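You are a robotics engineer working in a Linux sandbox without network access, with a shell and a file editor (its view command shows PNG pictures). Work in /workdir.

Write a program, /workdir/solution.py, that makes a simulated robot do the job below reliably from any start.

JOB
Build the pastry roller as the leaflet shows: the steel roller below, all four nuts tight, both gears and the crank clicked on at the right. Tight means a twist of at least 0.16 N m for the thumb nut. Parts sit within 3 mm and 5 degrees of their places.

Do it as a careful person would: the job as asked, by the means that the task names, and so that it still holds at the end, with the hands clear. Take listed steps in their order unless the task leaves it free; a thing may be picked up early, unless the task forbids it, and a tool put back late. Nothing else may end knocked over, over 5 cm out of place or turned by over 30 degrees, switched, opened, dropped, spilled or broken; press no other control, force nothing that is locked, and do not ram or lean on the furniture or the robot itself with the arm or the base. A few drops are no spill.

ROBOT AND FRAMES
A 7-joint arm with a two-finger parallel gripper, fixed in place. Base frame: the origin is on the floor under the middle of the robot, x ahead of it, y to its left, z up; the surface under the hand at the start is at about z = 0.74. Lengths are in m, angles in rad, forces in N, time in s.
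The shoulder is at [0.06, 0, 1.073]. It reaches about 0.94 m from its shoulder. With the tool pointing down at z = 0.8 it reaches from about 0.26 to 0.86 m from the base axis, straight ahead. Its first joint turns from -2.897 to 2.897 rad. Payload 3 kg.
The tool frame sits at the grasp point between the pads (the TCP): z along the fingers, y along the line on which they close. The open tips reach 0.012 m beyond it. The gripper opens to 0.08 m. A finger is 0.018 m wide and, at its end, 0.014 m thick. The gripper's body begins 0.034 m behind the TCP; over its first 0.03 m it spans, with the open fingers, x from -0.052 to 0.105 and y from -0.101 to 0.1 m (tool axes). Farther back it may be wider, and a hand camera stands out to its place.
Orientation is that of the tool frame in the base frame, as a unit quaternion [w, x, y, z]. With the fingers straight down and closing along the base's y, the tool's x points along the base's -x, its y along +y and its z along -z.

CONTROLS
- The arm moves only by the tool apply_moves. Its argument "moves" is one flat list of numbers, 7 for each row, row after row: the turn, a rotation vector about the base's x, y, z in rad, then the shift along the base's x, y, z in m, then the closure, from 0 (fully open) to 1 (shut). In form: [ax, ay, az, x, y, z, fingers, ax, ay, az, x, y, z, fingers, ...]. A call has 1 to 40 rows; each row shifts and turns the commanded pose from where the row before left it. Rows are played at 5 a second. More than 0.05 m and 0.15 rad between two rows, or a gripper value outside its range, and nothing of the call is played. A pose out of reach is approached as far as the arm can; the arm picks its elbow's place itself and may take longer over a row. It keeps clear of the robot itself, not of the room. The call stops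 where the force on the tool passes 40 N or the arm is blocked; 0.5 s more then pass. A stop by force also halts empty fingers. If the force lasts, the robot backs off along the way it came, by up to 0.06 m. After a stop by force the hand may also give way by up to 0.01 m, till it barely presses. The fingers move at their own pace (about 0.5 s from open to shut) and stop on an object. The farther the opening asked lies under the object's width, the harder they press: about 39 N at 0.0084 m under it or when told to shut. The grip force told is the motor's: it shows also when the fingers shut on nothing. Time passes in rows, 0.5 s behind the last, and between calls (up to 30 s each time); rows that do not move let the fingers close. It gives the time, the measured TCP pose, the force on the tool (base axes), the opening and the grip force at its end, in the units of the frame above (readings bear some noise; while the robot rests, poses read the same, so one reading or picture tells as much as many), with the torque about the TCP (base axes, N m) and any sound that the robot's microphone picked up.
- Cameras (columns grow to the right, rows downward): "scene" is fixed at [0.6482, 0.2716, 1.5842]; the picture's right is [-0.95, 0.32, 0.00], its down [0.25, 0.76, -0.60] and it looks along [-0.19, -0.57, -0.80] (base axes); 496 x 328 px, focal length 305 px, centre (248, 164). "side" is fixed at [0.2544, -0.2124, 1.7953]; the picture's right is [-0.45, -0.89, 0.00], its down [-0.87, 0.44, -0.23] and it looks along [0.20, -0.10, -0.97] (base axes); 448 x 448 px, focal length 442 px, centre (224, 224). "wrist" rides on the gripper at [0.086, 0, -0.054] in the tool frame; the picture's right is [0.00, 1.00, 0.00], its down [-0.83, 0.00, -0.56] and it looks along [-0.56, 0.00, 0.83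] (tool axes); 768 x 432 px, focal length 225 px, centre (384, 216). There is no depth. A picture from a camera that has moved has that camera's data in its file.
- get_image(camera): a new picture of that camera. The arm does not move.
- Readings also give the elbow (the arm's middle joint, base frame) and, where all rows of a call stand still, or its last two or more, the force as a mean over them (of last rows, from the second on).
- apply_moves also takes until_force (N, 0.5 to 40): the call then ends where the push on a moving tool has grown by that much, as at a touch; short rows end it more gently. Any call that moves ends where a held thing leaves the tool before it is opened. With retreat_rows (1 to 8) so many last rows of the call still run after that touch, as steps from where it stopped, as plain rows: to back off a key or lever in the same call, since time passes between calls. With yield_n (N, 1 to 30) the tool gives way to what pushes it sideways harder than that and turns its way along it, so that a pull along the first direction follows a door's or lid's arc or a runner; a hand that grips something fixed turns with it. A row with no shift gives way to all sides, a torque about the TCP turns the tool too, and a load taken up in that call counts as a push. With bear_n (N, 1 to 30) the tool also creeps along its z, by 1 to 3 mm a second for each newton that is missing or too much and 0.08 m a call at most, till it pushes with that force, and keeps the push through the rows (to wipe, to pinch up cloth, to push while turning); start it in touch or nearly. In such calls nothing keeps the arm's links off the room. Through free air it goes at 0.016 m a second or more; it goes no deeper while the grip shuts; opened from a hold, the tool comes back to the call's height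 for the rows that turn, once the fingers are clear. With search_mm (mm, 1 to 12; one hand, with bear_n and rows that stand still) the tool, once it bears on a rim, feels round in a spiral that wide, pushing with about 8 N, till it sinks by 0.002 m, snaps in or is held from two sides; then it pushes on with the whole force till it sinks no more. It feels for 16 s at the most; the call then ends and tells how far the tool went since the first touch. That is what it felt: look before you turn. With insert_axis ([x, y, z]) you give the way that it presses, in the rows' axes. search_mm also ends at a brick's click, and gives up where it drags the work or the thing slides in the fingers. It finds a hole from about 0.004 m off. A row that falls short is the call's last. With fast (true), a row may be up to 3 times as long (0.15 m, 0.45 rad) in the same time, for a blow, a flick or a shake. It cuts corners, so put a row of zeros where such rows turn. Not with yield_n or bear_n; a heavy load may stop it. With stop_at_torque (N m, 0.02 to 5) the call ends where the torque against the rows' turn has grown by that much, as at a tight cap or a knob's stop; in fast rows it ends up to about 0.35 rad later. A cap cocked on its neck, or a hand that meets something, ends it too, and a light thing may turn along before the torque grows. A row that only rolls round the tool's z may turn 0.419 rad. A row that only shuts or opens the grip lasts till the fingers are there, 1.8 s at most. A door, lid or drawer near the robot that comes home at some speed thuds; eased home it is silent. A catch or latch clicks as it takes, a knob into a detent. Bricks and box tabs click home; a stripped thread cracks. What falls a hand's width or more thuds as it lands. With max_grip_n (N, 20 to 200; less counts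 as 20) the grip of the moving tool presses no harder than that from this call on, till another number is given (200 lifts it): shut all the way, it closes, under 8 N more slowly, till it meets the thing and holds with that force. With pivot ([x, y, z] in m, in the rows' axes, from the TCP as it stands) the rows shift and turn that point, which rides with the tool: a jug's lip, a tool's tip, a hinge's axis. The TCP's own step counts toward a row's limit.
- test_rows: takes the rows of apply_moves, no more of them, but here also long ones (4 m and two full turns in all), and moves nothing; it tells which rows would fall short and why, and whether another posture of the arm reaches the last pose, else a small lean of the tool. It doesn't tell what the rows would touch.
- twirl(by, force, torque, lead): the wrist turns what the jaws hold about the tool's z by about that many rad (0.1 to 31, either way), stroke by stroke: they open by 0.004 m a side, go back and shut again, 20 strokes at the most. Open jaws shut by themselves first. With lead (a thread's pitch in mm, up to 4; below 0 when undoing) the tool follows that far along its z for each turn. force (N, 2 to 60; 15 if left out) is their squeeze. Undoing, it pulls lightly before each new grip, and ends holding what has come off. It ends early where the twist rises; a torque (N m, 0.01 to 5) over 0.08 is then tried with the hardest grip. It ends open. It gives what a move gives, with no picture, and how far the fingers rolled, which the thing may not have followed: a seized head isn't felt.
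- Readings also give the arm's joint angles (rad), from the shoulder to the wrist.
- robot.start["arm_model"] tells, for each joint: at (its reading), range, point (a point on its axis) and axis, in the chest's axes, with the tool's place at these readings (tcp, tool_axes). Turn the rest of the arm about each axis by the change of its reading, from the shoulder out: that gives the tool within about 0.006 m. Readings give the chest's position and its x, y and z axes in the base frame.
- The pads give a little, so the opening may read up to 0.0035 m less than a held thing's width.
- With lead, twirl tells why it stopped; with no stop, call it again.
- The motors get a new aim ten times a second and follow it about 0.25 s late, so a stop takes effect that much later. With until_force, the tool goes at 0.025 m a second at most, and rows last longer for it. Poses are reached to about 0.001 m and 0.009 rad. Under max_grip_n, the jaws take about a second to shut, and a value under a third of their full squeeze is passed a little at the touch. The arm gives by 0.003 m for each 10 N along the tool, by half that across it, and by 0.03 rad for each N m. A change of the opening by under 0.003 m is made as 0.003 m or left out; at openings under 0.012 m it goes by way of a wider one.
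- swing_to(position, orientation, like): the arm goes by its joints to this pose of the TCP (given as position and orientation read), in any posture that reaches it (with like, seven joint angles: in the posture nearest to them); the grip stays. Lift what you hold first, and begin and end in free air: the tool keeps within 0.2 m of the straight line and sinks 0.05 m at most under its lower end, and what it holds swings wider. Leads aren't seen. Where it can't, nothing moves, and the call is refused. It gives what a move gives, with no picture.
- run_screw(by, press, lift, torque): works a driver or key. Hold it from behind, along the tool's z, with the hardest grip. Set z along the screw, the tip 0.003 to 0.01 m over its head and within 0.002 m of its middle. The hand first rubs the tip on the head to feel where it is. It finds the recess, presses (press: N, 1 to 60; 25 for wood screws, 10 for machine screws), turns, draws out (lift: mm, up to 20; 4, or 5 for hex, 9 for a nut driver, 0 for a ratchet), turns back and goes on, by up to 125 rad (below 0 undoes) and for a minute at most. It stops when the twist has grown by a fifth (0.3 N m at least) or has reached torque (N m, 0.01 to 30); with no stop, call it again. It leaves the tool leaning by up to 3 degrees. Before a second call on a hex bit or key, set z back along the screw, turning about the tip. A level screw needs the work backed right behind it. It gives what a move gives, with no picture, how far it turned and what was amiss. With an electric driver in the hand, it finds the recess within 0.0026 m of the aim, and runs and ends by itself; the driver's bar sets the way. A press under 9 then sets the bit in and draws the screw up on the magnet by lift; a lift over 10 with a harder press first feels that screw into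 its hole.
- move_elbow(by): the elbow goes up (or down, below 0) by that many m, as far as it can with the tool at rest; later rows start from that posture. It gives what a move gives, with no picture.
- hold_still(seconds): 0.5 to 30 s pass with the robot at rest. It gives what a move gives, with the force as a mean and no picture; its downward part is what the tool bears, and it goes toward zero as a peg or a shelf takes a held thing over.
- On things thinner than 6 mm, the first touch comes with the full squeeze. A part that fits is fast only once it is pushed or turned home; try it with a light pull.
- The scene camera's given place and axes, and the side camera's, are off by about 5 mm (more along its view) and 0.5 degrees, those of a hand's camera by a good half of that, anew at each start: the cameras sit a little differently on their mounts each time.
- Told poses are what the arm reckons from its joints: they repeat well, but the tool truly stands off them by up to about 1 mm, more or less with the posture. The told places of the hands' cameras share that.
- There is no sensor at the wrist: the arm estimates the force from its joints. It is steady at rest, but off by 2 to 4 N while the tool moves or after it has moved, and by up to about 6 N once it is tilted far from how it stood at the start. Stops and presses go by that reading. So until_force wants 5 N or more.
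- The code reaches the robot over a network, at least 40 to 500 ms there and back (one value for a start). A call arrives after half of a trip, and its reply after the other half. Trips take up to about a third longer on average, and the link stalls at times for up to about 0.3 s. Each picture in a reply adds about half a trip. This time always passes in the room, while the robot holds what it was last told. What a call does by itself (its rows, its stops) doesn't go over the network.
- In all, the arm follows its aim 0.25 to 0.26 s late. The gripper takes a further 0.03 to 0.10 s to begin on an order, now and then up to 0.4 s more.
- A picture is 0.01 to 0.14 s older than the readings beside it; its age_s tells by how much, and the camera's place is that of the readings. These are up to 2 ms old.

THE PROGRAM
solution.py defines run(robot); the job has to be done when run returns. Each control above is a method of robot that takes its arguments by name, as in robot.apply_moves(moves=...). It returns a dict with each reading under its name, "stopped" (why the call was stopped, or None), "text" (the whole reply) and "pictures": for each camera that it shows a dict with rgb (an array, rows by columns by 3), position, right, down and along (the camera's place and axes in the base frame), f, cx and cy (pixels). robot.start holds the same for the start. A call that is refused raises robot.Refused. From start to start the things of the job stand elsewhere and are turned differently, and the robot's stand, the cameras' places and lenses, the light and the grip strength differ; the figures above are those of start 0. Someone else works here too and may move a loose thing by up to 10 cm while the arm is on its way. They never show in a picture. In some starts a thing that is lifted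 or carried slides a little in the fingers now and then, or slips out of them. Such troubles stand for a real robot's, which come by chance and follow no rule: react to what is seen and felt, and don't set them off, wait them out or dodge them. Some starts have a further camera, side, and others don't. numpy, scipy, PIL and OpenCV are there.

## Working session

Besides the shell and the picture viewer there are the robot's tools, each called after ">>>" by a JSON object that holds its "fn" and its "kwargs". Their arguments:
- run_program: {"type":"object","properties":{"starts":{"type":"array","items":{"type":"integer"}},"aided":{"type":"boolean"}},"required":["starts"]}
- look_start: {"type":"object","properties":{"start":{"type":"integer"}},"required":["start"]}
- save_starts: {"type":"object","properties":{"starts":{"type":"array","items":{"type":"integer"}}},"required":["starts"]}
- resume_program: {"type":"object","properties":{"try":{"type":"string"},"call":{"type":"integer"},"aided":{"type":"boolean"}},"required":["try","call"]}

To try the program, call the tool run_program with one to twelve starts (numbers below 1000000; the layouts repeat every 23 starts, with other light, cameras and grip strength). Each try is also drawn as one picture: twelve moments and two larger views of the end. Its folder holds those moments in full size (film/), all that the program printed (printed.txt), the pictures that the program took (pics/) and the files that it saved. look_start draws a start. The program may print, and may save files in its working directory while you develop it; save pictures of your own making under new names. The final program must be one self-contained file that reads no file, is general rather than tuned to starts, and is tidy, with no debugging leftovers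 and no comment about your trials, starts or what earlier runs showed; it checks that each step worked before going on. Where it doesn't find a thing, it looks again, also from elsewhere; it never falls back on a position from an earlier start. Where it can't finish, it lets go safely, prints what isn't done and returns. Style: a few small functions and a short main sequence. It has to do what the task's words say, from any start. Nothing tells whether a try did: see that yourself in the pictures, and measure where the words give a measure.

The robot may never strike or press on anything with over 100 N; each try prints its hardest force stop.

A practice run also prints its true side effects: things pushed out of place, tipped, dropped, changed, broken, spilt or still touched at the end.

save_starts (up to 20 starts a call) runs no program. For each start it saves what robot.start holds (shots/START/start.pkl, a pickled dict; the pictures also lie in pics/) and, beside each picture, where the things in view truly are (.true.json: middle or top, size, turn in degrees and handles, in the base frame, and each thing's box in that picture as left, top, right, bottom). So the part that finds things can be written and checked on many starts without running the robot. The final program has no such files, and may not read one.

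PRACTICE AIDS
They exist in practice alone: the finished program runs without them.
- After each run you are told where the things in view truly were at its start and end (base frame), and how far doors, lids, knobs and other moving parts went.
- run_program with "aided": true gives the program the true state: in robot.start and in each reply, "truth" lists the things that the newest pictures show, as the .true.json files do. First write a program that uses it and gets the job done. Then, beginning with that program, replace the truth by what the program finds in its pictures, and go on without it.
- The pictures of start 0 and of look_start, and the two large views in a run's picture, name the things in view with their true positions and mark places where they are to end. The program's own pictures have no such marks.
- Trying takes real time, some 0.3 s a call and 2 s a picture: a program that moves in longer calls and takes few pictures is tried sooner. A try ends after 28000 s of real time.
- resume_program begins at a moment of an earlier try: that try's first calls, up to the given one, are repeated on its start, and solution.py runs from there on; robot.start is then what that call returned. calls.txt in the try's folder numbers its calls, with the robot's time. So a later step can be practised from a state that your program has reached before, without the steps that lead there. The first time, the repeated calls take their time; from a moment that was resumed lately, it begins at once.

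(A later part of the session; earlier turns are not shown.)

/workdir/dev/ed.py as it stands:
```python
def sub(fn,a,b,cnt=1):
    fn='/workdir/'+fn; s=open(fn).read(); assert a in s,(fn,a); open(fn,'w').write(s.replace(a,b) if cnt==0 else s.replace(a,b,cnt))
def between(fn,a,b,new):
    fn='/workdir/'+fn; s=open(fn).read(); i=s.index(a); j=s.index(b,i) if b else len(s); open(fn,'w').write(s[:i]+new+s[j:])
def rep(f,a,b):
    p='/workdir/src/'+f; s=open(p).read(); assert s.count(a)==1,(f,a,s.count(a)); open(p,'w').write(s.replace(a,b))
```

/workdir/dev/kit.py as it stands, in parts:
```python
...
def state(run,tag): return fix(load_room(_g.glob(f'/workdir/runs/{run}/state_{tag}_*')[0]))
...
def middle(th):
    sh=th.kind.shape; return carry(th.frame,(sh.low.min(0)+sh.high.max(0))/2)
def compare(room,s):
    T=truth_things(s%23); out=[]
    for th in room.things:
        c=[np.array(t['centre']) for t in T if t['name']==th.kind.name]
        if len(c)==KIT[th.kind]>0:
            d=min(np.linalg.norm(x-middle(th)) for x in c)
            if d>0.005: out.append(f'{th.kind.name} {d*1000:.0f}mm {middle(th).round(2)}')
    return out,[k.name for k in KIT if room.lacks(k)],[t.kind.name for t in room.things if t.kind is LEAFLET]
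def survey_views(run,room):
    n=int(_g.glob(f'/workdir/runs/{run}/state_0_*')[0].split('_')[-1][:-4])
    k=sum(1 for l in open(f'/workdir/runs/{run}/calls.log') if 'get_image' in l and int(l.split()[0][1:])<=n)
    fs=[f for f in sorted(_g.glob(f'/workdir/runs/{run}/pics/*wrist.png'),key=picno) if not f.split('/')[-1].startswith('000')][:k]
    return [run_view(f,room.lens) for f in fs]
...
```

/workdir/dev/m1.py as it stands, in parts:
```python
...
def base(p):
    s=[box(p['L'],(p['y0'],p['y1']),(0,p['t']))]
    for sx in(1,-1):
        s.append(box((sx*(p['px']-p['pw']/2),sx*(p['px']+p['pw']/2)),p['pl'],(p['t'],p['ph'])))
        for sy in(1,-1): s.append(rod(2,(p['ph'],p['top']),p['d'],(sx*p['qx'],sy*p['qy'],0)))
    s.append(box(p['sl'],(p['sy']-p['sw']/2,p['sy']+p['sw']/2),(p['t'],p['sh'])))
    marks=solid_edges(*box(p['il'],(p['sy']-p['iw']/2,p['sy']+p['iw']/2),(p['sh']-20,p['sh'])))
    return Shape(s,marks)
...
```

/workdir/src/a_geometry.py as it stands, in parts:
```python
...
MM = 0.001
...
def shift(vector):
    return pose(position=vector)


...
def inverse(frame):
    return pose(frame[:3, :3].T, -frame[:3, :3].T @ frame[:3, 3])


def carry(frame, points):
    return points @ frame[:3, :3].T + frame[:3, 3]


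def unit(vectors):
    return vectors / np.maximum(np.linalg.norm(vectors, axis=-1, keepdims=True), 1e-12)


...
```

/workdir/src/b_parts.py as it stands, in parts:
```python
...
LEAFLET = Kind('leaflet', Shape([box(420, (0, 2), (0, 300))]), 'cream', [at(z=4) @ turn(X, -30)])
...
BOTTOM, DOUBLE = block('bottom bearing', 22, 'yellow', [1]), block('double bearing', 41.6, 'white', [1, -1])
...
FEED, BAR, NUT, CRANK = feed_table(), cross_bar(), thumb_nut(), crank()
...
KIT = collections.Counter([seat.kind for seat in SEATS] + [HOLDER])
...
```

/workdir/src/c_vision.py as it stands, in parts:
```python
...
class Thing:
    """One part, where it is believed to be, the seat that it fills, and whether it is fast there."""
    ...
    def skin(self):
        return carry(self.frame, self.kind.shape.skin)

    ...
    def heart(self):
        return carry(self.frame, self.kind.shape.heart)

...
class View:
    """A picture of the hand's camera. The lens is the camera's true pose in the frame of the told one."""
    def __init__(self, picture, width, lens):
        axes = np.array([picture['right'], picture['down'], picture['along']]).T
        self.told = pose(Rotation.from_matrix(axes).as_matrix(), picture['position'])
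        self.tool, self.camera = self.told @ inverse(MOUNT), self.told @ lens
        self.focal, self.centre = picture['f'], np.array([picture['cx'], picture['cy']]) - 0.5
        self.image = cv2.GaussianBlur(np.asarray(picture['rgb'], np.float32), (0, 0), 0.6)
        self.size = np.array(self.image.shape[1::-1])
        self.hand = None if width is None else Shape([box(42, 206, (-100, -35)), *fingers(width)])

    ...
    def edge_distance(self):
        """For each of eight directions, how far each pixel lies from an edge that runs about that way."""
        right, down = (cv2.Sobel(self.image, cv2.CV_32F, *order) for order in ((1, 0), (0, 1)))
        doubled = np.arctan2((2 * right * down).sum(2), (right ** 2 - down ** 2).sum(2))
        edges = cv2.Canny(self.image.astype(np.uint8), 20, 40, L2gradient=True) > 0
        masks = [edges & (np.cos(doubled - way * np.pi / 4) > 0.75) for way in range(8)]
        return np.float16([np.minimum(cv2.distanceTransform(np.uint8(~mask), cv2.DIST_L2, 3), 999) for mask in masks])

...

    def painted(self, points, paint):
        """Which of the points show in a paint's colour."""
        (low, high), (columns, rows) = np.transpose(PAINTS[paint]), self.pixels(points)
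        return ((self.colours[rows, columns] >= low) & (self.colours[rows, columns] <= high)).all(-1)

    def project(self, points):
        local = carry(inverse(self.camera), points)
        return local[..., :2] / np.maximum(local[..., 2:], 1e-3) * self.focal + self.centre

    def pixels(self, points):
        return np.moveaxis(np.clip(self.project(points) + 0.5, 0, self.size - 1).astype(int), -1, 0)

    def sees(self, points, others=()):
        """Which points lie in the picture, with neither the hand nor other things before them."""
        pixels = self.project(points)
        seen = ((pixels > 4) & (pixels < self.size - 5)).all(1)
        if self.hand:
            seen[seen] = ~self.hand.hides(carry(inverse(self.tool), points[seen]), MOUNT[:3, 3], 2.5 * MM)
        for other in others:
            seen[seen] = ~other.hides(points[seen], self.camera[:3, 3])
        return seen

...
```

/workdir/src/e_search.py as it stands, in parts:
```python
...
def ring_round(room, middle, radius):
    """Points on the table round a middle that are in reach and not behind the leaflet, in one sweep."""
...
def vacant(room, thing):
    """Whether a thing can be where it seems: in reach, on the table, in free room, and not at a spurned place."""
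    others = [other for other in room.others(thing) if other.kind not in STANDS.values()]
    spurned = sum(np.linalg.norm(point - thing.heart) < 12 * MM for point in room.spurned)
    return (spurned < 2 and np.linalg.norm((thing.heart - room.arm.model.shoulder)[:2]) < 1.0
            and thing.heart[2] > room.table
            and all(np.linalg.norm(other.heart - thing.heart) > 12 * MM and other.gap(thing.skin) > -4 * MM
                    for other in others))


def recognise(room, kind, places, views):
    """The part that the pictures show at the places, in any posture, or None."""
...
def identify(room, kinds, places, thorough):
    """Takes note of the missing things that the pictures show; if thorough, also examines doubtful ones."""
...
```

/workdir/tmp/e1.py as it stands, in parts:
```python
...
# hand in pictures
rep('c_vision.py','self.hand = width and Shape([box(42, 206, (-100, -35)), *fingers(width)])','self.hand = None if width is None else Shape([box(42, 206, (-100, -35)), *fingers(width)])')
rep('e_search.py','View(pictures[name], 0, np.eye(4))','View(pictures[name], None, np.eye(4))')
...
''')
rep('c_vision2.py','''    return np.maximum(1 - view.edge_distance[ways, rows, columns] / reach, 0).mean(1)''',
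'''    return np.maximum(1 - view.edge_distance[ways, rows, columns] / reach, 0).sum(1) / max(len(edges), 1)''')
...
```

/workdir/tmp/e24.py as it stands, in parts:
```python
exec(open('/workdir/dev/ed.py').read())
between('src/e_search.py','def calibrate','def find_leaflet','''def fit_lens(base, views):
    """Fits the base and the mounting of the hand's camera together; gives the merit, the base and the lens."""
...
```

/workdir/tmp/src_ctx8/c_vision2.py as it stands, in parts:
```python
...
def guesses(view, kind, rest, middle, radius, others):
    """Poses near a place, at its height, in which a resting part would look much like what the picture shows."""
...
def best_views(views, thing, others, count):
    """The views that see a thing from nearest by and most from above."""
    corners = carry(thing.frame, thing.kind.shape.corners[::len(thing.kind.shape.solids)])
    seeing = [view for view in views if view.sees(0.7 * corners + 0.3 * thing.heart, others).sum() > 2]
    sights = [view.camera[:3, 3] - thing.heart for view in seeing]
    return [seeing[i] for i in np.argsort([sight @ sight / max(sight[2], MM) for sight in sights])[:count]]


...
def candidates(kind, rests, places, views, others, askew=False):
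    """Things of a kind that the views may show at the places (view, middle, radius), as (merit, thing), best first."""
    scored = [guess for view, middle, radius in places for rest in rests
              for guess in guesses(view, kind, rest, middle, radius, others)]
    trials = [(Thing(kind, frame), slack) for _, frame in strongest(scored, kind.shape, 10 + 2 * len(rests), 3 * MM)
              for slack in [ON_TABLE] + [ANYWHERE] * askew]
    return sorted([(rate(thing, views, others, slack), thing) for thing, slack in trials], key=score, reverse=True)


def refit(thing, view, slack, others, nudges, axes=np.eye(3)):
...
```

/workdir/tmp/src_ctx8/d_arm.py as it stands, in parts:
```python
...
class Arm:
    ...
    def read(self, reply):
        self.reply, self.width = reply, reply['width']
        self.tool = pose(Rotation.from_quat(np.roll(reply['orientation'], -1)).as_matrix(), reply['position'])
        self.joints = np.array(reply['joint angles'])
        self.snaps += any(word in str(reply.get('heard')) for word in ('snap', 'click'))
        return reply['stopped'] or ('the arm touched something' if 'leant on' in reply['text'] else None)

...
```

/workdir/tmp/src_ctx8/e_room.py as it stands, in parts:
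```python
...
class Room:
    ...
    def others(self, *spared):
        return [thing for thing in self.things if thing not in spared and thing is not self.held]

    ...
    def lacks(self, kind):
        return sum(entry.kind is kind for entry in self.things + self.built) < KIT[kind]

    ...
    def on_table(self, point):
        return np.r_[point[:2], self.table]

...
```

View /workdir/tmp/a.png

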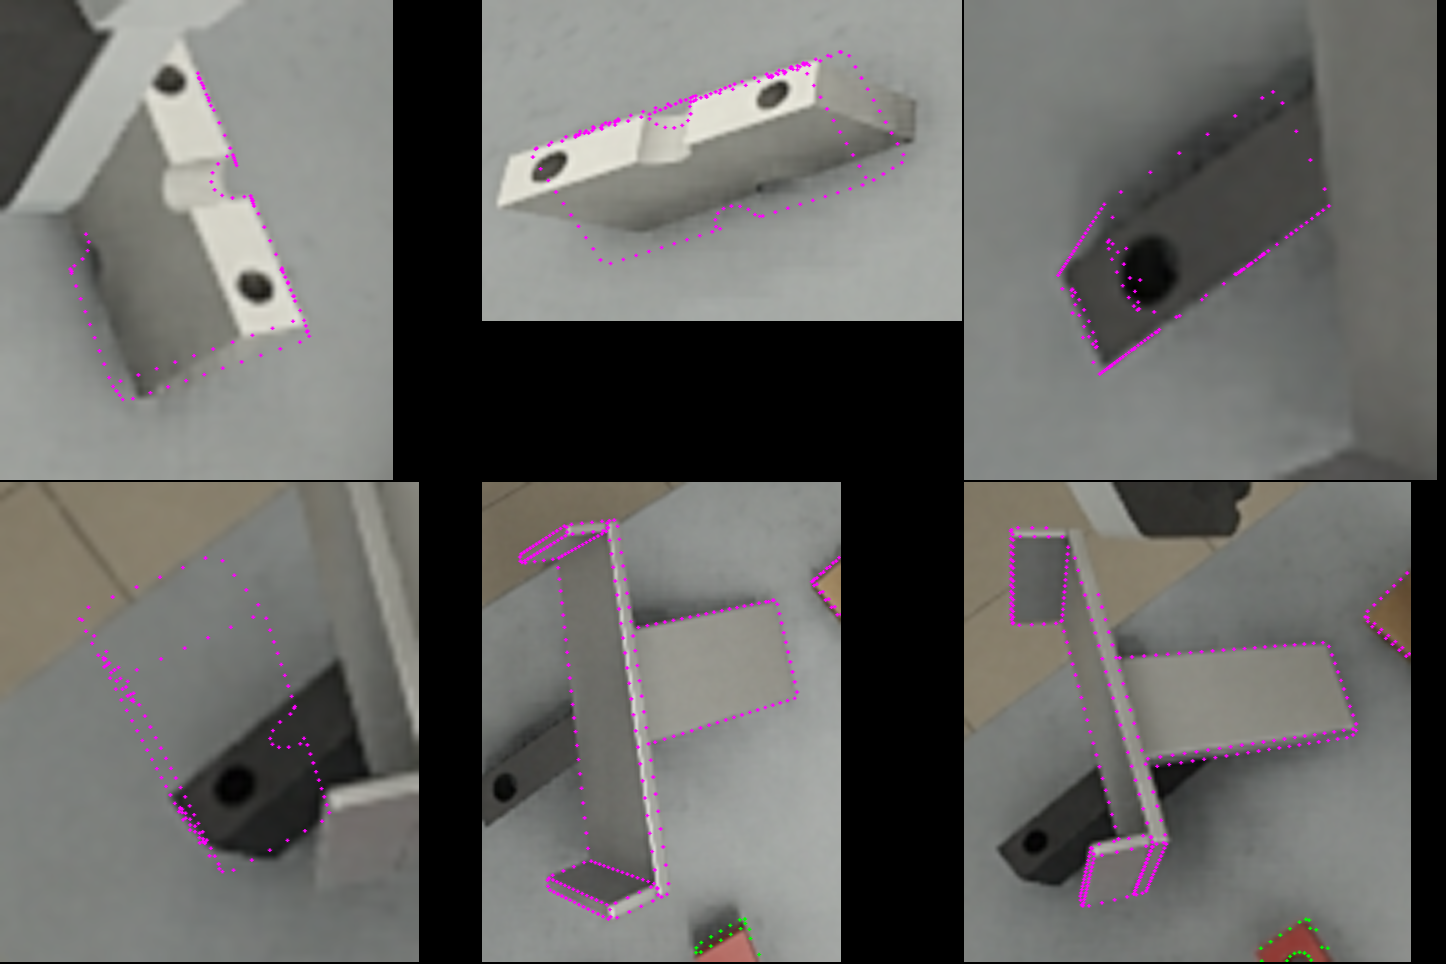

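```bash
cd /workdir; cat > tmp/e25.py <<'E'
exec(open('/workdir/dev/ed.py').read())
rep('c_vision.py',"""        self.size = np.array(self.image.shape[1::-1])
""","""        self.size, self.ignored = np.array(self.image.shape[1::-1]), np.zeros(self.image.shape[:2], np.uint8)
""")
rep('c_vision.py',"""        seen = ((pixels > 4) & (pixels < self.size - 5)).all(1)
""","""        seen = ((pixels > 4) & (pixels < self.size - 5)).all(1)
        seen[seen] = self.ignored[tuple(pixels[seen].astype(int).T[::-1])] == 0
""")
rep('c_vision.py',"""    def painted(self, points, paint):""","""    def ignore(self, thing):
        \"\"\"From now on leaves out the piece of the picture that a thing fills.\"\"\"
        points = thing.skin[carry(inverse(self.camera), thing.skin)[:, 2] > 0.02]
        if len(points) and not self.ignored.any():
            cv2.fillConvexPoly(self.ignored, cv2.convexHull(np.int32(self.project(points))), 1)
            self.edge_distance[:, self.ignored > 0] = 999

    def painted(self, points, paint):""")
rep('c_vision2.py',"""    \"\"\"Things of a kind that the views may show at the places (view, middle, radius), as (merit, thing), best first.\"\"\"
""","""    \"\"\"Things of a kind that the views may show at the places (view, middle, radius), as (merit, thing), best first.

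    The leaflet is left out of the pictures, since its drawings would pass for parts.
    \"\"\"
    for view, other in itertools.product(views, others):
        if other.kind is LEAFLET:
            view.ignore(other)
""")
rep('e_search.py',"and thing.heart[2] > room.table\n","and thing.heart[2] > room.table and thing.skin[:, 2].min() > room.table - 10 * MM\n")
E
python3 tmp/e25.py; cat > tmp/t71.py <<'E'
exec(open('/workdir/dev/kit.py').read())
if sys.argv[1]=='off': View.ignore=lambda s,t:None
def ex(room,kind,point,h,r):
    ex.n+=1; t=recognise(room,kind,[(v,room.on_table(point),r) for v in best_views(V,Thing(kind,shift(point)),room.others(),3)],V)
    if t: room.things.append(t); ex.ok+=1
examine=ex; note=lambda *a,**k:None
for run in sys.argv[2:]:
    s=int(run.split('start')[1]); room=state(run,0); V=survey_views(run,room); t0=time.time(); ex.n=ex.ok=0
    room.things=[t for t in room.things if t is room.base or t.kind is LEAFLET]; mid=room.on_table(room.base.heart)
    P=[(v,mid,0.26) for v in V[:5]]; k=7; used=V[:5]
    for radius in (0.33,0.55):
        for p in ring_round(room,mid,radius):
            for v in V[7:]:
                d=unit(p-v.told[:3,3])@v.told[:3,2]
                if d>0.9995 and v not in used: P.append((v,p,0.22)); used.append(v); break
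        identify(room,list(KIT),P,False)
        if not any(map(room.lacks,KIT)): break
    a=[k.name for k in KIT if room.lacks(k)]; V=used
    if a: identify(room,[k for k in KIT if k.holds],P,True); identify(room,list(KIT),P,False)
    print(run,len(P),'first',a,'ex',ex.ok,'/',ex.n,compare(room,s)[:2],f'{time.time()-t0:.0f}s',flush=True)
E
R="039_start94 033_start2 033_start21 036_start0 038_start88 038_start72 039_start101 039_start106 036_start1"
(OMP_NUM_THREADS=1 timeout 550 python3 tmp/t71.py off $R > tmp/o1.txt 2>&1 &); OMP_NUM_THREADS=1 timeout 550 python3 tmp/t71.py on $R; sleep 5; echo; cat tmp/o1.txt
```

```text
039_start94 14 first ['feed table', 'double bearing', 'bearing cover'] ex 0 / 2 ([], ['feed table', 'double bearing', 'bearing cover']) 143s
033_start2 14 first ['feed table', 'double bearing', 'bearing cover'] ex 0 / 1 ([], ['feed table', 'double bearing', 'bearing cover']) 135s

039_start94 14 first ['feed table', 'double bearing', 'bearing cover'] ex 1 / 2 (['feed table 639mm [0.75 0.03 0.81]'], ['double bearing', 'bearing cover']) 145s
033_start2 14 first ['feed table', 'double bearing', 'bearing cover'] ex 1 / 1 (['feed table 486mm [0.7  0.18 0.78]'], ['double bearing', 'bearing cover']) 141s
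```

```bash
cd /workdir; cat > tmp/t72.py <<'E'
exec(open('/workdir/dev/kit.py').read())
run='039_start94'; room=state(run,0); V=survey_views(run,room); room.things=[t for t in room.things if t.kind is not FEED]
mid=room.on_table(room.base.heart); P=[(v,mid,0.26) for v in V[:5]]; used=V[:5]
for radius in (0.33,0.55):
    for p in ring_round(room,mid,radius):
        for v in V[7:]:
            if unit(p-v.told[:3,3])@v.told[:3,2]>0.9995 and v not in used: P.append((v,p,0.22)); used.append(v); break
        else: print('no view',p)
print([(V.index(v),tuple(p[:2].round(2).tolist())) for v,p,r in P[5:]])
for kind,p in ((DOUBLE,(0.701,0.377,0.761)),(FEED,(0.396,0.558,0.77))):
    p=np.array(p)
    for v,m,r in P:
        if np.linalg.norm((m-p)[:2])<r+0.03:
            for o in room.others():
                if o.kind is LEAFLET: v.ignore(o)
            for rest in kind.rests:
                G=guesses(v,kind,rest,m,r,room.others())
                print(kind.name,V.index(v),round(np.linalg.norm((m-p)[:2]),2),v.sees(p[None],room.others()),[(round(float(s),2),round(1000*np.linalg.norm(middle(Thing(kind,f))-p))) for s,f in G])
E
OMP_NUM_THREADS=1 python3 tmp/t72.py
```

```text
[(7, (0.48, 0.46)), (8, (0.23, 0.32)), (9, (0.38, -0.18)), (10, (0.66, -0.16)), (11, (0.49, 0.68)), (12, (0.22, 0.6)), (13, (0.02, 0.39)), (14, (0.24, -0.35)), (15, (0.52, -0.42))]
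double bearing 7 0.23 [ True] [(0.35, 378), (0.34, 379), (0.39, 145), (0.33, 378)]
feed table 7 0.13 [ True] [(0.37, 139), (0.42, 187), (0.46, 237), (0.41, 188)]
feed table 7 0.13 [ True] [(0.26, 70), (0.43, 224), (0.33, 147), (0.44, 223)]
feed table 7 0.13 [ True] [(0.34, 199), (0.27, 200), (0.37, 15), (0.21, 81), (0.33, 143), (0.18, 181), (0.38, 15), (0.18, 76)]
feed table 11 0.15 [ True] [(0.35, 49), (0.34, 50), (0.39, 49), (0.4, 51)]
feed table 11 0.15 [ True] [(0.35, 56), (0.42, 55), (0.37, 107), (0.32, 44)]
feed table 11 0.15 [ True] [(0.41, 14), (0.24, 65), (0.27, 45), (0.17, 110), (0.21, 64), (0.29, 49), (0.22, 47), (0.26, 35)]
feed table 12 0.19 [ True] [(0.43, 168), (0.36, 169), (0.29, 234), (0.3, 33)]
feed table 12 0.19 [ True] [(0.44, 169), (0.44, 143), (0.48, 192), (0.36, 164)]
feed table 12 0.19 [ True] [(0.45, 133), (0.22, 97), (0.43, 28), (0.2, 53), (0.35, 206), (0.14, 165), (0.35, 82), (0.16, 118)]
```

```bash
cd /workdir; wc -l src/*.py; ls dev tmp | head -150; ls runs | tail -30
```

```text
  190 src/a_geometry.py
  202 src/b_parts.py
  170 src/c_vision.py
  159 src/c_vision2.py
  145 src/d_arm.py
  151 src/e_room.py
  213 src/e_search.py
  268 src/f_plan.py
  349 src/g_steps.py
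   26 src/h_main.py
 1873 total
dev:
aid.py
build.py
cmp.py
data.py
ed.py
full.py
kit.py
lg.sh
lib.py
look.py
m1.py
m2.py
m3.py
m4.py
meas.py
mk.sh
r_all.py
r_drag.py
r_drop.py
r_res.py
rec.py
rehearse.py
res.sh
sheet.py
t_survey.py
t_survey2.py
top.py
truthroom.py
x1.py
x2.py
x3.py
x4.py
x5.py
x6.py
x7.py
x8.py
x_common.py
x_res.py

tmp:
a.png
b.png
ba.py
ba2.py
basefit.pkl
basefit2.pkl
calls.log
drop_cfg.py
e1.py
e10.py
e2.py
e20.py
e21.py
e22.py
e23.py
e24.py
e25.py
e3.py
e4.py
e5.py
e6.py
e7.py
e8.py
e9.py
explib.py
fail_030_start11_14_2_1.pkl
fail_030_start11_14_3_1.pkl
fail_030_start11_17_2_1.pkl
fail_030_start11_2_1_1.pkl
fail_030_start11_6_0_1.pkl
fail_030_start11_8_1_1.pkl
fail_030_start1_14_2_1.pkl
fail_030_start1_17_0_1.pkl
fail_030_start1_1_0_1.pkl
fail_030_start1_6_0_1.pkl
far_feed.pkl
leaf0.png
leaf1.png
leaf10.png
leaf11.png
leaf2.png
leaf3.png
leaf4.png
leaf5.png
leaf6.png
leaf7.png
leaf8.png
leaf9.png
m.py
m2.py
m_scene0.png
m_scene1.png
m_side0.png
m_side1.png
m_wrist0.png
m_wrist1.png
meas.py
mont.py
o1
o1.txt
o2
o2.txt
o54.txt
peek.py
res_cfg.py
sheet.py
src_ctx6
src_ctx7
src_ctx8
swings.pkl
t1.py
t10.py
t11.py
t12.py
t13.py
t14.py
t15.py
t16.py
t2.py
t3.py
t4.py
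t40.py
t41.py
t42.py
t43.py
t44.py
t45.py
t46.py
t47.py
t48.py
t49.out
t49.py
t5.py
t50.py
t51.py
t52.py
t53.py
t54.py
t55.py
t56.py
t57.py
t58.py
t6.py
t60.py
t61.py
t62.py
t63.py
t64.py
t65.py
035_start16
036_start0
036_start1
036_start3
036_start4
036_start5
036_start6
036_start7
036_start8
037_start6
038_start69
038_start72
038_start74
038_start75
038_start76
038_start77
038_start79
038_start85
038_start86
038_start87
038_start88
038_start89
039_start101
039_start102
039_start103
039_start104
039_start105
039_start106
039_start107
039_start94
```

```bash
cd /workdir; cat src/a_geometry.py src/b_parts.py
```

```text
"""Builds the pastry roller: finds each part by its edges, plans a grip, fits it, checks it."""
import collections
import contextlib
import functools
import itertools

import cv2
import numpy as np
from scipy.spatial.distance import cdist
from scipy.spatial.transform import Rotation

MM = 0.001
X, Y, Z = np.eye(3)


# ---------------------------------------------------------------- poses

def pose(rotation=np.eye(3), position=(0, 0, 0)):
    result = np.eye(4)
    result[:3, :3], result[:3, 3] = rotation, position
    return result


def shift(vector):
    return pose(position=vector)


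def at(x=0, y=0, z=0):
    """A shift given in mm."""
    return shift(np.array([x, y, z]) * MM)


def turn(axis, degrees):
    return pose(Rotation.from_rotvec(np.radians(degrees) * np.asarray(axis, float)).as_matrix())


def inverse(frame):
    return pose(frame[:3, :3].T, -frame[:3, :3].T @ frame[:3, 3])


def carry(frame, points):
    return points @ frame[:3, :3].T + frame[:3, 3]


def unit(vectors):
    return vectors / np.maximum(np.linalg.norm(vectors, axis=-1, keepdims=True), 1e-12)


def bearing(vector):
    return np.degrees(np.arctan2(vector[1], vector[0]))


def twist(start, end):
    """The turn and the shift, in the outer axes, that lead from one pose to another."""
    rotation = Rotation.from_matrix(end[:3, :3] @ start[:3, :3].T).as_rotvec()
    return np.r_[rotation, end[:3, 3] - start[:3, 3]]


def twisted(frame, step):
    return pose(Rotation.from_rotvec(step[:3]).as_matrix() @ frame[:3, :3], frame[:3, 3] + step[3:])


def apart(first, second):
    """Distance in metres and angle in degrees between two poses."""
    step = twist(first, second)
    return np.linalg.norm(step[3:]), np.degrees(np.linalg.norm(step[:3]))


# ---------------------------------------------------------------- shapes (sizes in mm)

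def box(x, y, z):
    """A solid from three spans; a single number is a width about zero."""
    spans = np.array([(-s / 2, s / 2) if np.isscalar(s) else s for s in (x, y, z)]) * MM
    return spans.min(1), spans.max(1), -1


def rod(axis, span, diameter, at=(0, 0, 0)):
    spans = [span if i == axis else (at[i] - diameter / 2, at[i] + diameter / 2) for i in range(3)]
    return (*box(*spans)[:2], axis)


def line(start, end, spacing=4 * MM):
    count = int(np.clip(round(np.linalg.norm(end - start) / spacing), 2, 24))
    points = start + np.outer((np.arange(count) + 0.5) / count, end - start)
    return np.c_[points, np.tile(unit(end - start), (count, 1))]


def ring(axis, centre, radius):
    count = 16 if radius < 7 * MM else 24 if radius < 15 * MM else 40
    angle = (np.arange(count)[:, None] + 0.5) * 2 * np.pi / count
    u, v = np.eye(3)[(axis + 1) % 3], np.eye(3)[(axis + 2) % 3]
    return np.c_[centre + radius * (np.cos(angle) * u + np.sin(angle) * v), np.cos(angle) * v - np.sin(angle) * u]


def hole(axis, centre, diameter):
    return ring(axis, np.array(centre) * MM, diameter / 2 * MM)


def solid_edges(low, high, axis):
    if axis >= 0:
        radius = (high - low)[axis - 1] / 2
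        ends = [np.where(np.arange(3) == axis, end, (low + high) / 2) for end in (low, high)]
        return [ring(axis, end, radius) for end in ends]
    corners = [np.where(bits, high, low) for bits in itertools.product((0, 1), repeat=3)]
    return [line(corners[i], corners[i + d]) for d in (1, 2, 4) for i in range(8) if not i & d]


def solid_skin(low, high, axis):
    spacing = max(5 * MM, np.max(high - low) / 40)
    ticks = [np.linspace(a, b, int((b - a) / spacing) + 2 + (axis not in (-1, i))) for i, (a, b) in enumerate(zip(low, high))]
    points = np.stack(np.meshgrid(*ticks), -1).reshape(-1, 3)
    points = points[((points == low) | (points == high)).any(1)]
    if axis >= 0:
        out = (points - (low + high) / 2) * (np.arange(3) != axis)
        points += unit(out) * np.abs(out).max(1, keepdims=True) - out
    return points


class Shape:
    """Boxes and rods along the axes of a part's own frame, with the edges that they show."""

    def __init__(self, solids, marks=(), plain=()):
        self.low, self.high, self.axis = (np.array(column) for column in zip(*solids, *plain))
        self.edges = np.vstack([edge for solid in solids for edge in solid_edges(*solid)] + list(marks))
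        self.rods = [solid for solid in solids if solid[2] >= 0]
        self.solids, self.heart = [*solids, *plain], (self.low[0] + self.high[0]) / 2
        self.corners = np.vstack([np.where(bits, self.high, self.low) for bits in itertools.product((0, 1), repeat=3)])

    def skin(self):
        return np.vstack([solid_skin(*solid) for solid in self.solids])

    def spots(self):
        """Scattered points on the first solid."""
        points = solid_skin(*self.solids[0])
        return points[np.arange(150) * 7919 % len(points)]

    def lying(self, rotation):
        """The pose in which the shape, turned so, touches the floor of its frame."""
        return shift(-carry(rotation, self.skin)[:, 2].min() * Z) @ rotation

    def gap(self, points, frame, reach=0.03):
        """The distance of the nearest point from the shape in a pose, up to a reach; below zero if it lies within."""
        local = frame[:3, :3].T @ points.T - (frame[:3, 3] @ frame[:3, :3])[:, None]
        near = (local > self.low.min(0)[:, None] - reach) & (local < self.high.max(0)[:, None] + reach)
        local, half = local.compress(near[0] & near[1] & near[2], axis=1), (self.high - self.low) / 2
        middle = local[:, None] - (self.low + half).T[..., None]
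        beyond = np.abs(middle) - half.T[..., None]
        for i in np.flatnonzero(self.axis >= 0):
            axis = self.axis[i]
            beyond[axis - 1, i] = np.sqrt(middle[axis - 1, i] ** 2 + middle[axis - 2, i] ** 2) - half[i, axis - 1]
            beyond[axis - 2, i] = -1
        outside = np.maximum(beyond, 0)
        return min(np.sqrt(np.einsum('ijk,ijk->jk', outside, outside).min(initial=reach ** 2)), reach) or beyond.max(0).min()

    def hides(self, points, eye, grow=-0.2 * MM):
        """Which of the points lie in or behind the shape, as seen from the eye."""
        ray = eye - points
        ray = np.where(np.abs(ray) < 1e-9, 1e-9, ray)[:, None]
        first = (self.low - grow - points[:, None]) / ray
        second = (self.high + grow - points[:, None]) / ray
        near = np.maximum(np.minimum(first, second).max(2), 0)
        far = np.minimum(np.maximum(first, second).min(2), 1)
        for i in np.flatnonzero(self.axis >= 0):
            across = np.arange(3) != self.axis[i]
            start, way = (points - (self.low[i] + self.high[i]) / 2)[:, across], ray[:, 0, across]
            radius = (self.high[i] - self.low[i])[across][0] / 2 + grow
            square = (way ** 2).sum(1)
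            middle = -(start * way).sum(1) / square
            half = np.sqrt(np.maximum(middle ** 2 - ((start ** 2).sum(1) - radius ** 2) / square, 0))
            near[:, i], far[:, i] = np.maximum(near[:, i], middle - half), np.minimum(far[:, i], middle + half)
        return (far > near).any(1)

    def contours(self, eye):
        """Points and directions of all edges, with the outlines that the rods show to the eye."""
        edges = [self.edges]
        for low, high, axis in self.rods:
            along, radius = np.eye(3)[axis], (high - low)[axis - 1] / 2
            centre, half = (low + high) / 2, along * (high - low) / 2
            sight = (eye - centre) * (1 - along)
            cosine = min(radius / max(np.linalg.norm(sight), 1e-9), 1)
            for sign in (1, -1):
                out = cosine * unit(sight) + sign * np.sqrt(1 - cosine ** 2) * np.cross(along, unit(sight))
                edges.append(line(centre + radius * out - half, centre + radius * out + half))
        return np.vstack(edges)

    def outline(self, eye):
        edges = self.contours(eye)
        return edges[~self.hides(edges[:, :3], eye)]


# ---------------------------------------------------------------- the parts (sizes in mm)

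POSTS = [(x, y) for x in (-85, 85) for y in (-30, 30)]
POST_TOP = 173 * MM
UPRIGHT, HALF_TURN, UPSIDE_DOWN = np.eye(4), turn(Z, 180), turn(X, 180)
ALL_ROUND = range(-180, 180, 15)
Hold = collections.namedtuple('Hold', 'frame width cost')


def holds(centre, width, closing, approach, tilts=ALL_ROUND, cost=0.0):
    """Tool poses in a part's frame about one closing line, with the hand either way round."""
    ways = [(side * closing, turn(closing, tilt)[:3, :3] @ approach) for tilt in tilts for side in (1, -1)]
    return [Hold(at(*centre) @ pose(np.array([np.cross(y, z), y, z]).T), width * MM, cost) for y, z in ways]


def pushes(face, tilts):
    """Tool poses in which the fingers, astride the shaft, touch a hub's outer face with the corners of their tips."""
    return [hold for tilt in tilts
            for hold in holds(carry(turn(Y, tilt), np.array([9, 0, 11.6])) + face * X, 5, Y, -Z, [tilt])]


def spins(axis):
    return [turn(axis, angle) for angle in ALL_ROUND if angle]


class Kind:
    """A sort of part, with its shape, its paint and its holds.

    Rests are its poses as it comes with the kit; lies are those on the bare table.
    Twins are the turns that leave it looking the same; fits are further turns in which it goes on its seat.
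    A crisp part shows nearly all of its edges. From close by, a part may show only some of them truly.
    """

    def __init__(self, name, shape, paint, rests, lies=(), twins=(), fits=(), holds=(), pushes=(),
                 light=False, crisp=False, close=None):
        self.name, self.shape, self.close, self.paint = name, shape, close or shape, paint
        self.holds, self.pushes, self.light, self.crisp = holds, pushes, light, crisp
        self.twins, self.fits = np.array([UPRIGHT, *twins]), np.array([UPRIGHT, *fits])
        self.rests, self.lies = rests, [shape.lying(rotation) for rotation in lies]
        self.postures = rests + [lie for lie in self.lies if not any(np.allclose(lie, rest, atol=MM) for rest in rests)]

    def alike(self, first, second):
        """Whether the part looks the same when turned as in either pose."""
        return np.abs((first @ self.twins - second)[:, :3, :3]).max((1, 2)).min() < 0.01

    def leans(self):
        """Poses in which the part may lean on something, spread evenly between its lies."""
        frames = list(self.lies)
        for pitch, roll in itertools.product(range(-90, 91, 10), range(0, 360, 10)):
            rotation = turn(X, pitch) @ turn(Y, roll)
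            if ((rotation @ self.twins)[:, 2, :3] @ np.array(frames)[:, 2, :3].T).max() < 0.945:
                frames.append(self.shape.lying(rotation))
        return frames[len(self.lies):]

    def spares(self):
        """Holds across any solid that fits between the fingers, for when the part lies awkwardly."""
        found = []
        for low, high, axis in self.shape.solids[:2 if len(self.twins) < 9 else 1]:
            size, middle = (high - low) / MM, (high + low) / 2 / MM
            ends = [side * max(size.max() / 2 - 12, 0) * np.eye(3)[size.argmax()] for side in (0, -1, 1)]
            rolls = (0, 45) if axis >= 0 and len(self.twins) < 9 else (0,)
            for closing, end, roll in itertools.product(np.flatnonzero(size < 56), ends[:1 + 2 * (size.max() > 42)], rolls):
                place = at(*(middle + end)) @ turn(np.eye(3)[axis], roll)
                found += [hold._replace(frame=place @ hold.frame @ at(z=-back)) for back in (3, 9)
                          for hold in holds((0, 0, 0), size[closing], np.eye(3)[closing], np.eye(3)[closing - 1],
                                            cost=6 + back / 6 + np.abs(end).max() / 30)]
        return found


def block(name, height, paint, grooves):
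    top = height / 2
    marks = [hole(2, (0, y, z), 9.2) for y in (-30, 30) for z in (-top, top)]
    for side in grooves:
        marks += [line(np.array([-8, y, side * top]) * MM, np.array([8, y, side * top]) * MM, 1.6 * MM)
                  for y in (-6.3, 6.3)]
        arcs = np.vstack([hole(0, (x, 0, side * top), 12.6) for x in (-8, 8)])
        marks.append(arcs[np.abs(arcs[:, 2]) < top * MM])
    shape = Shape([box(16, 84, height)], marks)
    for side in grooves:
        points, along_y = shape.edges[:, :3] / MM, np.abs(shape.edges[:, 4]) > 0.999
        shape.edges = shape.edges[~(along_y & (np.abs(points[:, 1]) < 6.3) & (side * points[:, 2] > top - 0.1))]
    grips = [hold for y in (0, 15, 33) for z in (top - 5, 5 - top) for hold in holds((0, y, z), 16, X, -Z, cost=y / 30)]
    grips = [hold._replace(cost=hold.cost * (1.5 + 0.5 * np.sign(hold.frame[1, 0]))) for hold in grips]
    grips += [hold for y in (15, 33) for x in (-8, 8) for hold in holds((x, y, 0), height, Z, -X, cost=1.5)]
    flips = [UPSIDE_DOWN, turn(Y, 180)] if len(grooves) == 2 else []
    lies = [UPRIGHT, turn(Y, 90), turn(X, 90)] + [UPSIDE_DOWN] * (not flips)
    return Kind(name, shape, paint, [at(z=top)], lies, twins=[HALF_TURN] + flips, holds=grips,
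                pushes=holds((0, 0, top + 11.6), -10, X, -Z, [0]), light=True, crisp=True)


def roller(name, reach, paint):
    shape = Shape([rod(0, 120, 40), rod(0, (60, 76), 18), rod(0, (-76, -60), 18), rod(0, (76, 94), 12),
                   rod(0, (-96, -76), 12), rod(0, (94, reach), 10)])
    grips = [hold for x in (0, -15, 15) for hold in holds((x, 0, 0), 40, Y, -Z, range(-30, 31, 15), abs(x) / 15)]
    return Kind(name, shape, paint, [at(z=28)], [UPRIGHT], twins=spins(X), holds=grips)


def gear(name, paint):
    shape = Shape([rod(0, 12, 42.5), rod(0, (6, 14), 22)], [hole(0, (x, 0, 0), 10.4) for x in (-6, 14)])
    close = Shape(shape.solids[1:], [hole(0, (x, 0, 0), 10.4) for x in (-6, 14)] * 3, shape.solids[:1])
    grips = holds((9.5, 0, 3), 41, Y, -Z, range(20, 76, 5)) + holds((12, 0, 5), 41, Y, -Z, range(35, 61, 5), 0.2)
    grips += holds((5, 0, 5), 41, Y, -Z, (10, 15, 20), 0.3) + holds((0, 0, 5), 41, Y, -Z, (-15, 0), 1)
    grips += holds((-3, 0, 6), 41, Y, -Z, range(-60, -29, 5), 1)
    return Kind(name, shape, paint, [at(z=28)], [UPRIGHT, turn(Y, -90), turn(Y, 90)], twins=spins(X), holds=grips,
                pushes=pushes(14, range(10, 61, 5)), close=close)


def feed_table():
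    shape = Shape([box(116, 54, (32, 36)), box(40, 8, (-52, 32)), box((-58, -54.5), 54, (36, 52)),
                   box((54.5, 58), 54, (36, 52))])
    grips = holds((0, 0, 39), 54, Y, -Z, range(-45, 46, 15))
    grips += [hold for y in (-18, 0, 18) for z in (50, 53)
              for hold in holds((56.2, y, z), 3.5, X, -Z, range(-90, 91, 15), z / 30)]
    grips += [hold for z in (-30, 0) for hold in holds((0, 0, z), 40, X, Z, range(-120, 121, 15), 2)]
    tipped = turn(X, 74.7)
    return Kind('feed table', shape, 'steel', [at(z=52), at(z=62), shape.lying(tipped)], [tipped, UPSIDE_DOWN],
                [HALF_TURN], holds=grips, pushes=holds((0, 0, 47.6), -10, Y, -Z, [0]))


def cross_bar():
    shape = Shape([box(196, 20, 8)], [hole(2, (x, 0, z), 9.3) for x in (-85, 85) for z in (-4, 4)])
    grips = [hold for x in (0, -20, 20) for z in (5, 10)
             for hold in holds((x, 0, z), 20, Y, -Z, range(-45, 46, 15), abs(x) / 20 + z / 10)]
    return Kind('cross bar', shape, 'red', [at(z=16)], [UPRIGHT], twins=[HALF_TURN, UPSIDE_DOWN, turn(Y, 180)],
                holds=grips, pushes=holds((0, 0, 15.6), -10, Y, -Z, [0]), crisp=True)


def thumb_nut():
    shape = Shape([rod(2, (-3.5, 8.5), 27.6), rod(2, (-8.5, -3.5), 18)], [hole(2, (0, 0, z), 8.6) for z in (-8.5, 8.5)])
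    grips = holds((0, 0, 5.5), 28, Y, -Z, (0,)) + holds((0, 0, 9), 28, Y, -Z, (10, 20, 30), 3)
    grips += holds((4, 0, 9), 28, Y, -Z, range(30, 61, 5), 3) + holds((4, 0, -8), 28, Y, Z, range(-55, -29, 5), 3)
    return Kind('thumb nut', shape, 'black', [at(z=8.5)], [UPRIGHT, turn(Y, 90), UPSIDE_DOWN], twins=spins(Z),
                holds=grips, crisp=True)


def crank():
    shape = Shape([rod(0, (21, 64), 22, (0, 0, -60)), rod(0, (0, 23), 22), box((15, 20), 13, (-66, -11))],
                  [hole(0, (0, 0, 0), 10)])
    sides = [turn(X, 90), turn(X, -90)]
    grips = [hold._replace(frame=at(z=-60) @ turn(X, spin) @ hold.frame) for spin in range(0, 360, 45)
             for up in (4, 7) for hold in holds((39, 0, up), 22, Y, -Z, range(-45, 46, 15), up / 6)]
    grips += [hold for side in (1, -1) for x, z, width in ((11.5, 0, 23), (17.5, -30, 5))
              for hold in holds((x, 7 * side, z), width, X, -side * Y, range(-45, 46, 15), 3)]
    return Kind('crank', shape, 'wood', [shape.lying(side) for side in sides], sides, fits=spins(X), holds=grips,
                pushes=pushes(23, range(10, 61, 5)))


BASE = Kind('base', Shape(
    [box(216, (-72, 66), (0, 14)), box(52.6, (-63.3, -42.7), (14, 52.5))]
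    + [box((x - 9.3, x + 9.3), 87, (14, 62)) for x in (-85, 85)]
    + [rod(2, (62, 172.5), 8, (x, y, 0)) for x, y in POSTS],
    solid_edges(*box(41, (-57.5, -48.5), (45, 52.5))) + [hole(2, (x, y, 173.4), 6.2) for x, y in POSTS]),
    'teal', [UPRIGHT])
LEAFLET = Kind('leaflet', Shape([box(420, (0, 2), (0, 300))]), 'cream', [at(z=4) @ turn(X, -30)])
HOLDER = Kind('holder', Shape([box(80, 70, (0, 9)), box(53, 21, (9, 34.5))], solid_edges(*box(41, 9, (25, 34.5)))),
              'wood', [UPRIGHT], [UPRIGHT], twins=[HALF_TURN])
BOTTOM, DOUBLE = block('bottom bearing', 22, 'yellow', [1]), block('double bearing', 41.6, 'white', [1, -1])
COVER = block('bearing cover', 24, 'black', [-1])
STEEL, WOODEN = roller('steel roller', 137, 'steel'), roller('wooden roller', 113, 'brown')
YELLOW, BLUE = gear('yellow gear', 'yellow'), gear('blue gear', 'blue')
FEED, BAR, NUT, CRANK = feed_table(), cross_bar(), thumb_nut(), crank()

# The low wooden stands on which some parts come.
RACK, CRADLE, TRESTLE = (Kind('stand', Shape([box(x, y, (0, 6))]), 'wood', [UPRIGHT])
                         for x, y in ((144, 76), (54, 64), (130, 56)))
STANDS = {STEEL: RACK, WOODEN: RACK, YELLOW: CRADLE, BLUE: CRADLE, BAR: TRESTLE}

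# A seat: the part's place on the base, the way in, how far before its place the part meets its guide,
# how far before its place it may be let go to slide the rest, how far short it may stop, and the push in N.
Seat = collections.namedtuple('Seat', 'kind frame way entry slide leeway push', defaults=(0, 2.5 * MM, 12))
PITCH, CLICKING = 1.25, (BLUE, YELLOW, CRANK)


def on_posts(kind, x, y, z):
    top, bottom = z * MM + kind.shape.high[:, 2].max(), z * MM + kind.shape.low[:, 2].min()
    return Seat(kind, at(x, y, z), -Z, POST_TOP - bottom, max(POST_TOP - top - 4 * MM, 0))


SEATS = [*(on_posts(BOTTOM, x, 0, 73) for x in (-85, 85)),
         Seat(STEEL, at(z=84), -Z, 10 * MM, 0),
         Seat(FEED, at(0, -53, 66), -Z, 38.5 * MM, 22 * MM),
         *(on_posts(DOUBLE, x, 0, 104.7) for x in (-85, 85)),
         Seat(WOODEN, at(z=125.3), -Z, 10 * MM, 0),
         *(on_posts(COVER, x, 0, 137.3) for x in (-85, 85)),
         *(on_posts(BAR, 0, y, 153.5) for y in (30, -30)),
         *(on_posts(NUT, x, y, 166)._replace(leeway=11.5 * MM, push=10) for x, y in POSTS),
         Seat(YELLOW, at(100, 0, 84), -X, 43 * MM, 27 * MM),
         Seat(BLUE, at(100, 0, 125.3), -X, 19 * MM),
         Seat(CRANK, at(114, 0, 84), -X, 23 * MM)]
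KIT = collections.Counter([seat.kind for seat in SEATS] + [HOLDER])


def with_part(assembly, seat):
    """The base as it looks with one more part in its place."""
    offset, part = seat.frame[:3, 3], seat.kind.shape
    shape = Shape(assembly.shape.solids + [(low + offset, high + offset, axis) for low, high, axis in part.solids])
    shape.edges = np.vstack([assembly.shape.edges, part.edges + np.r_[offset, 0, 0, 0]])
    return Kind(assembly.name, shape, assembly.paint, assembly.rests)
```

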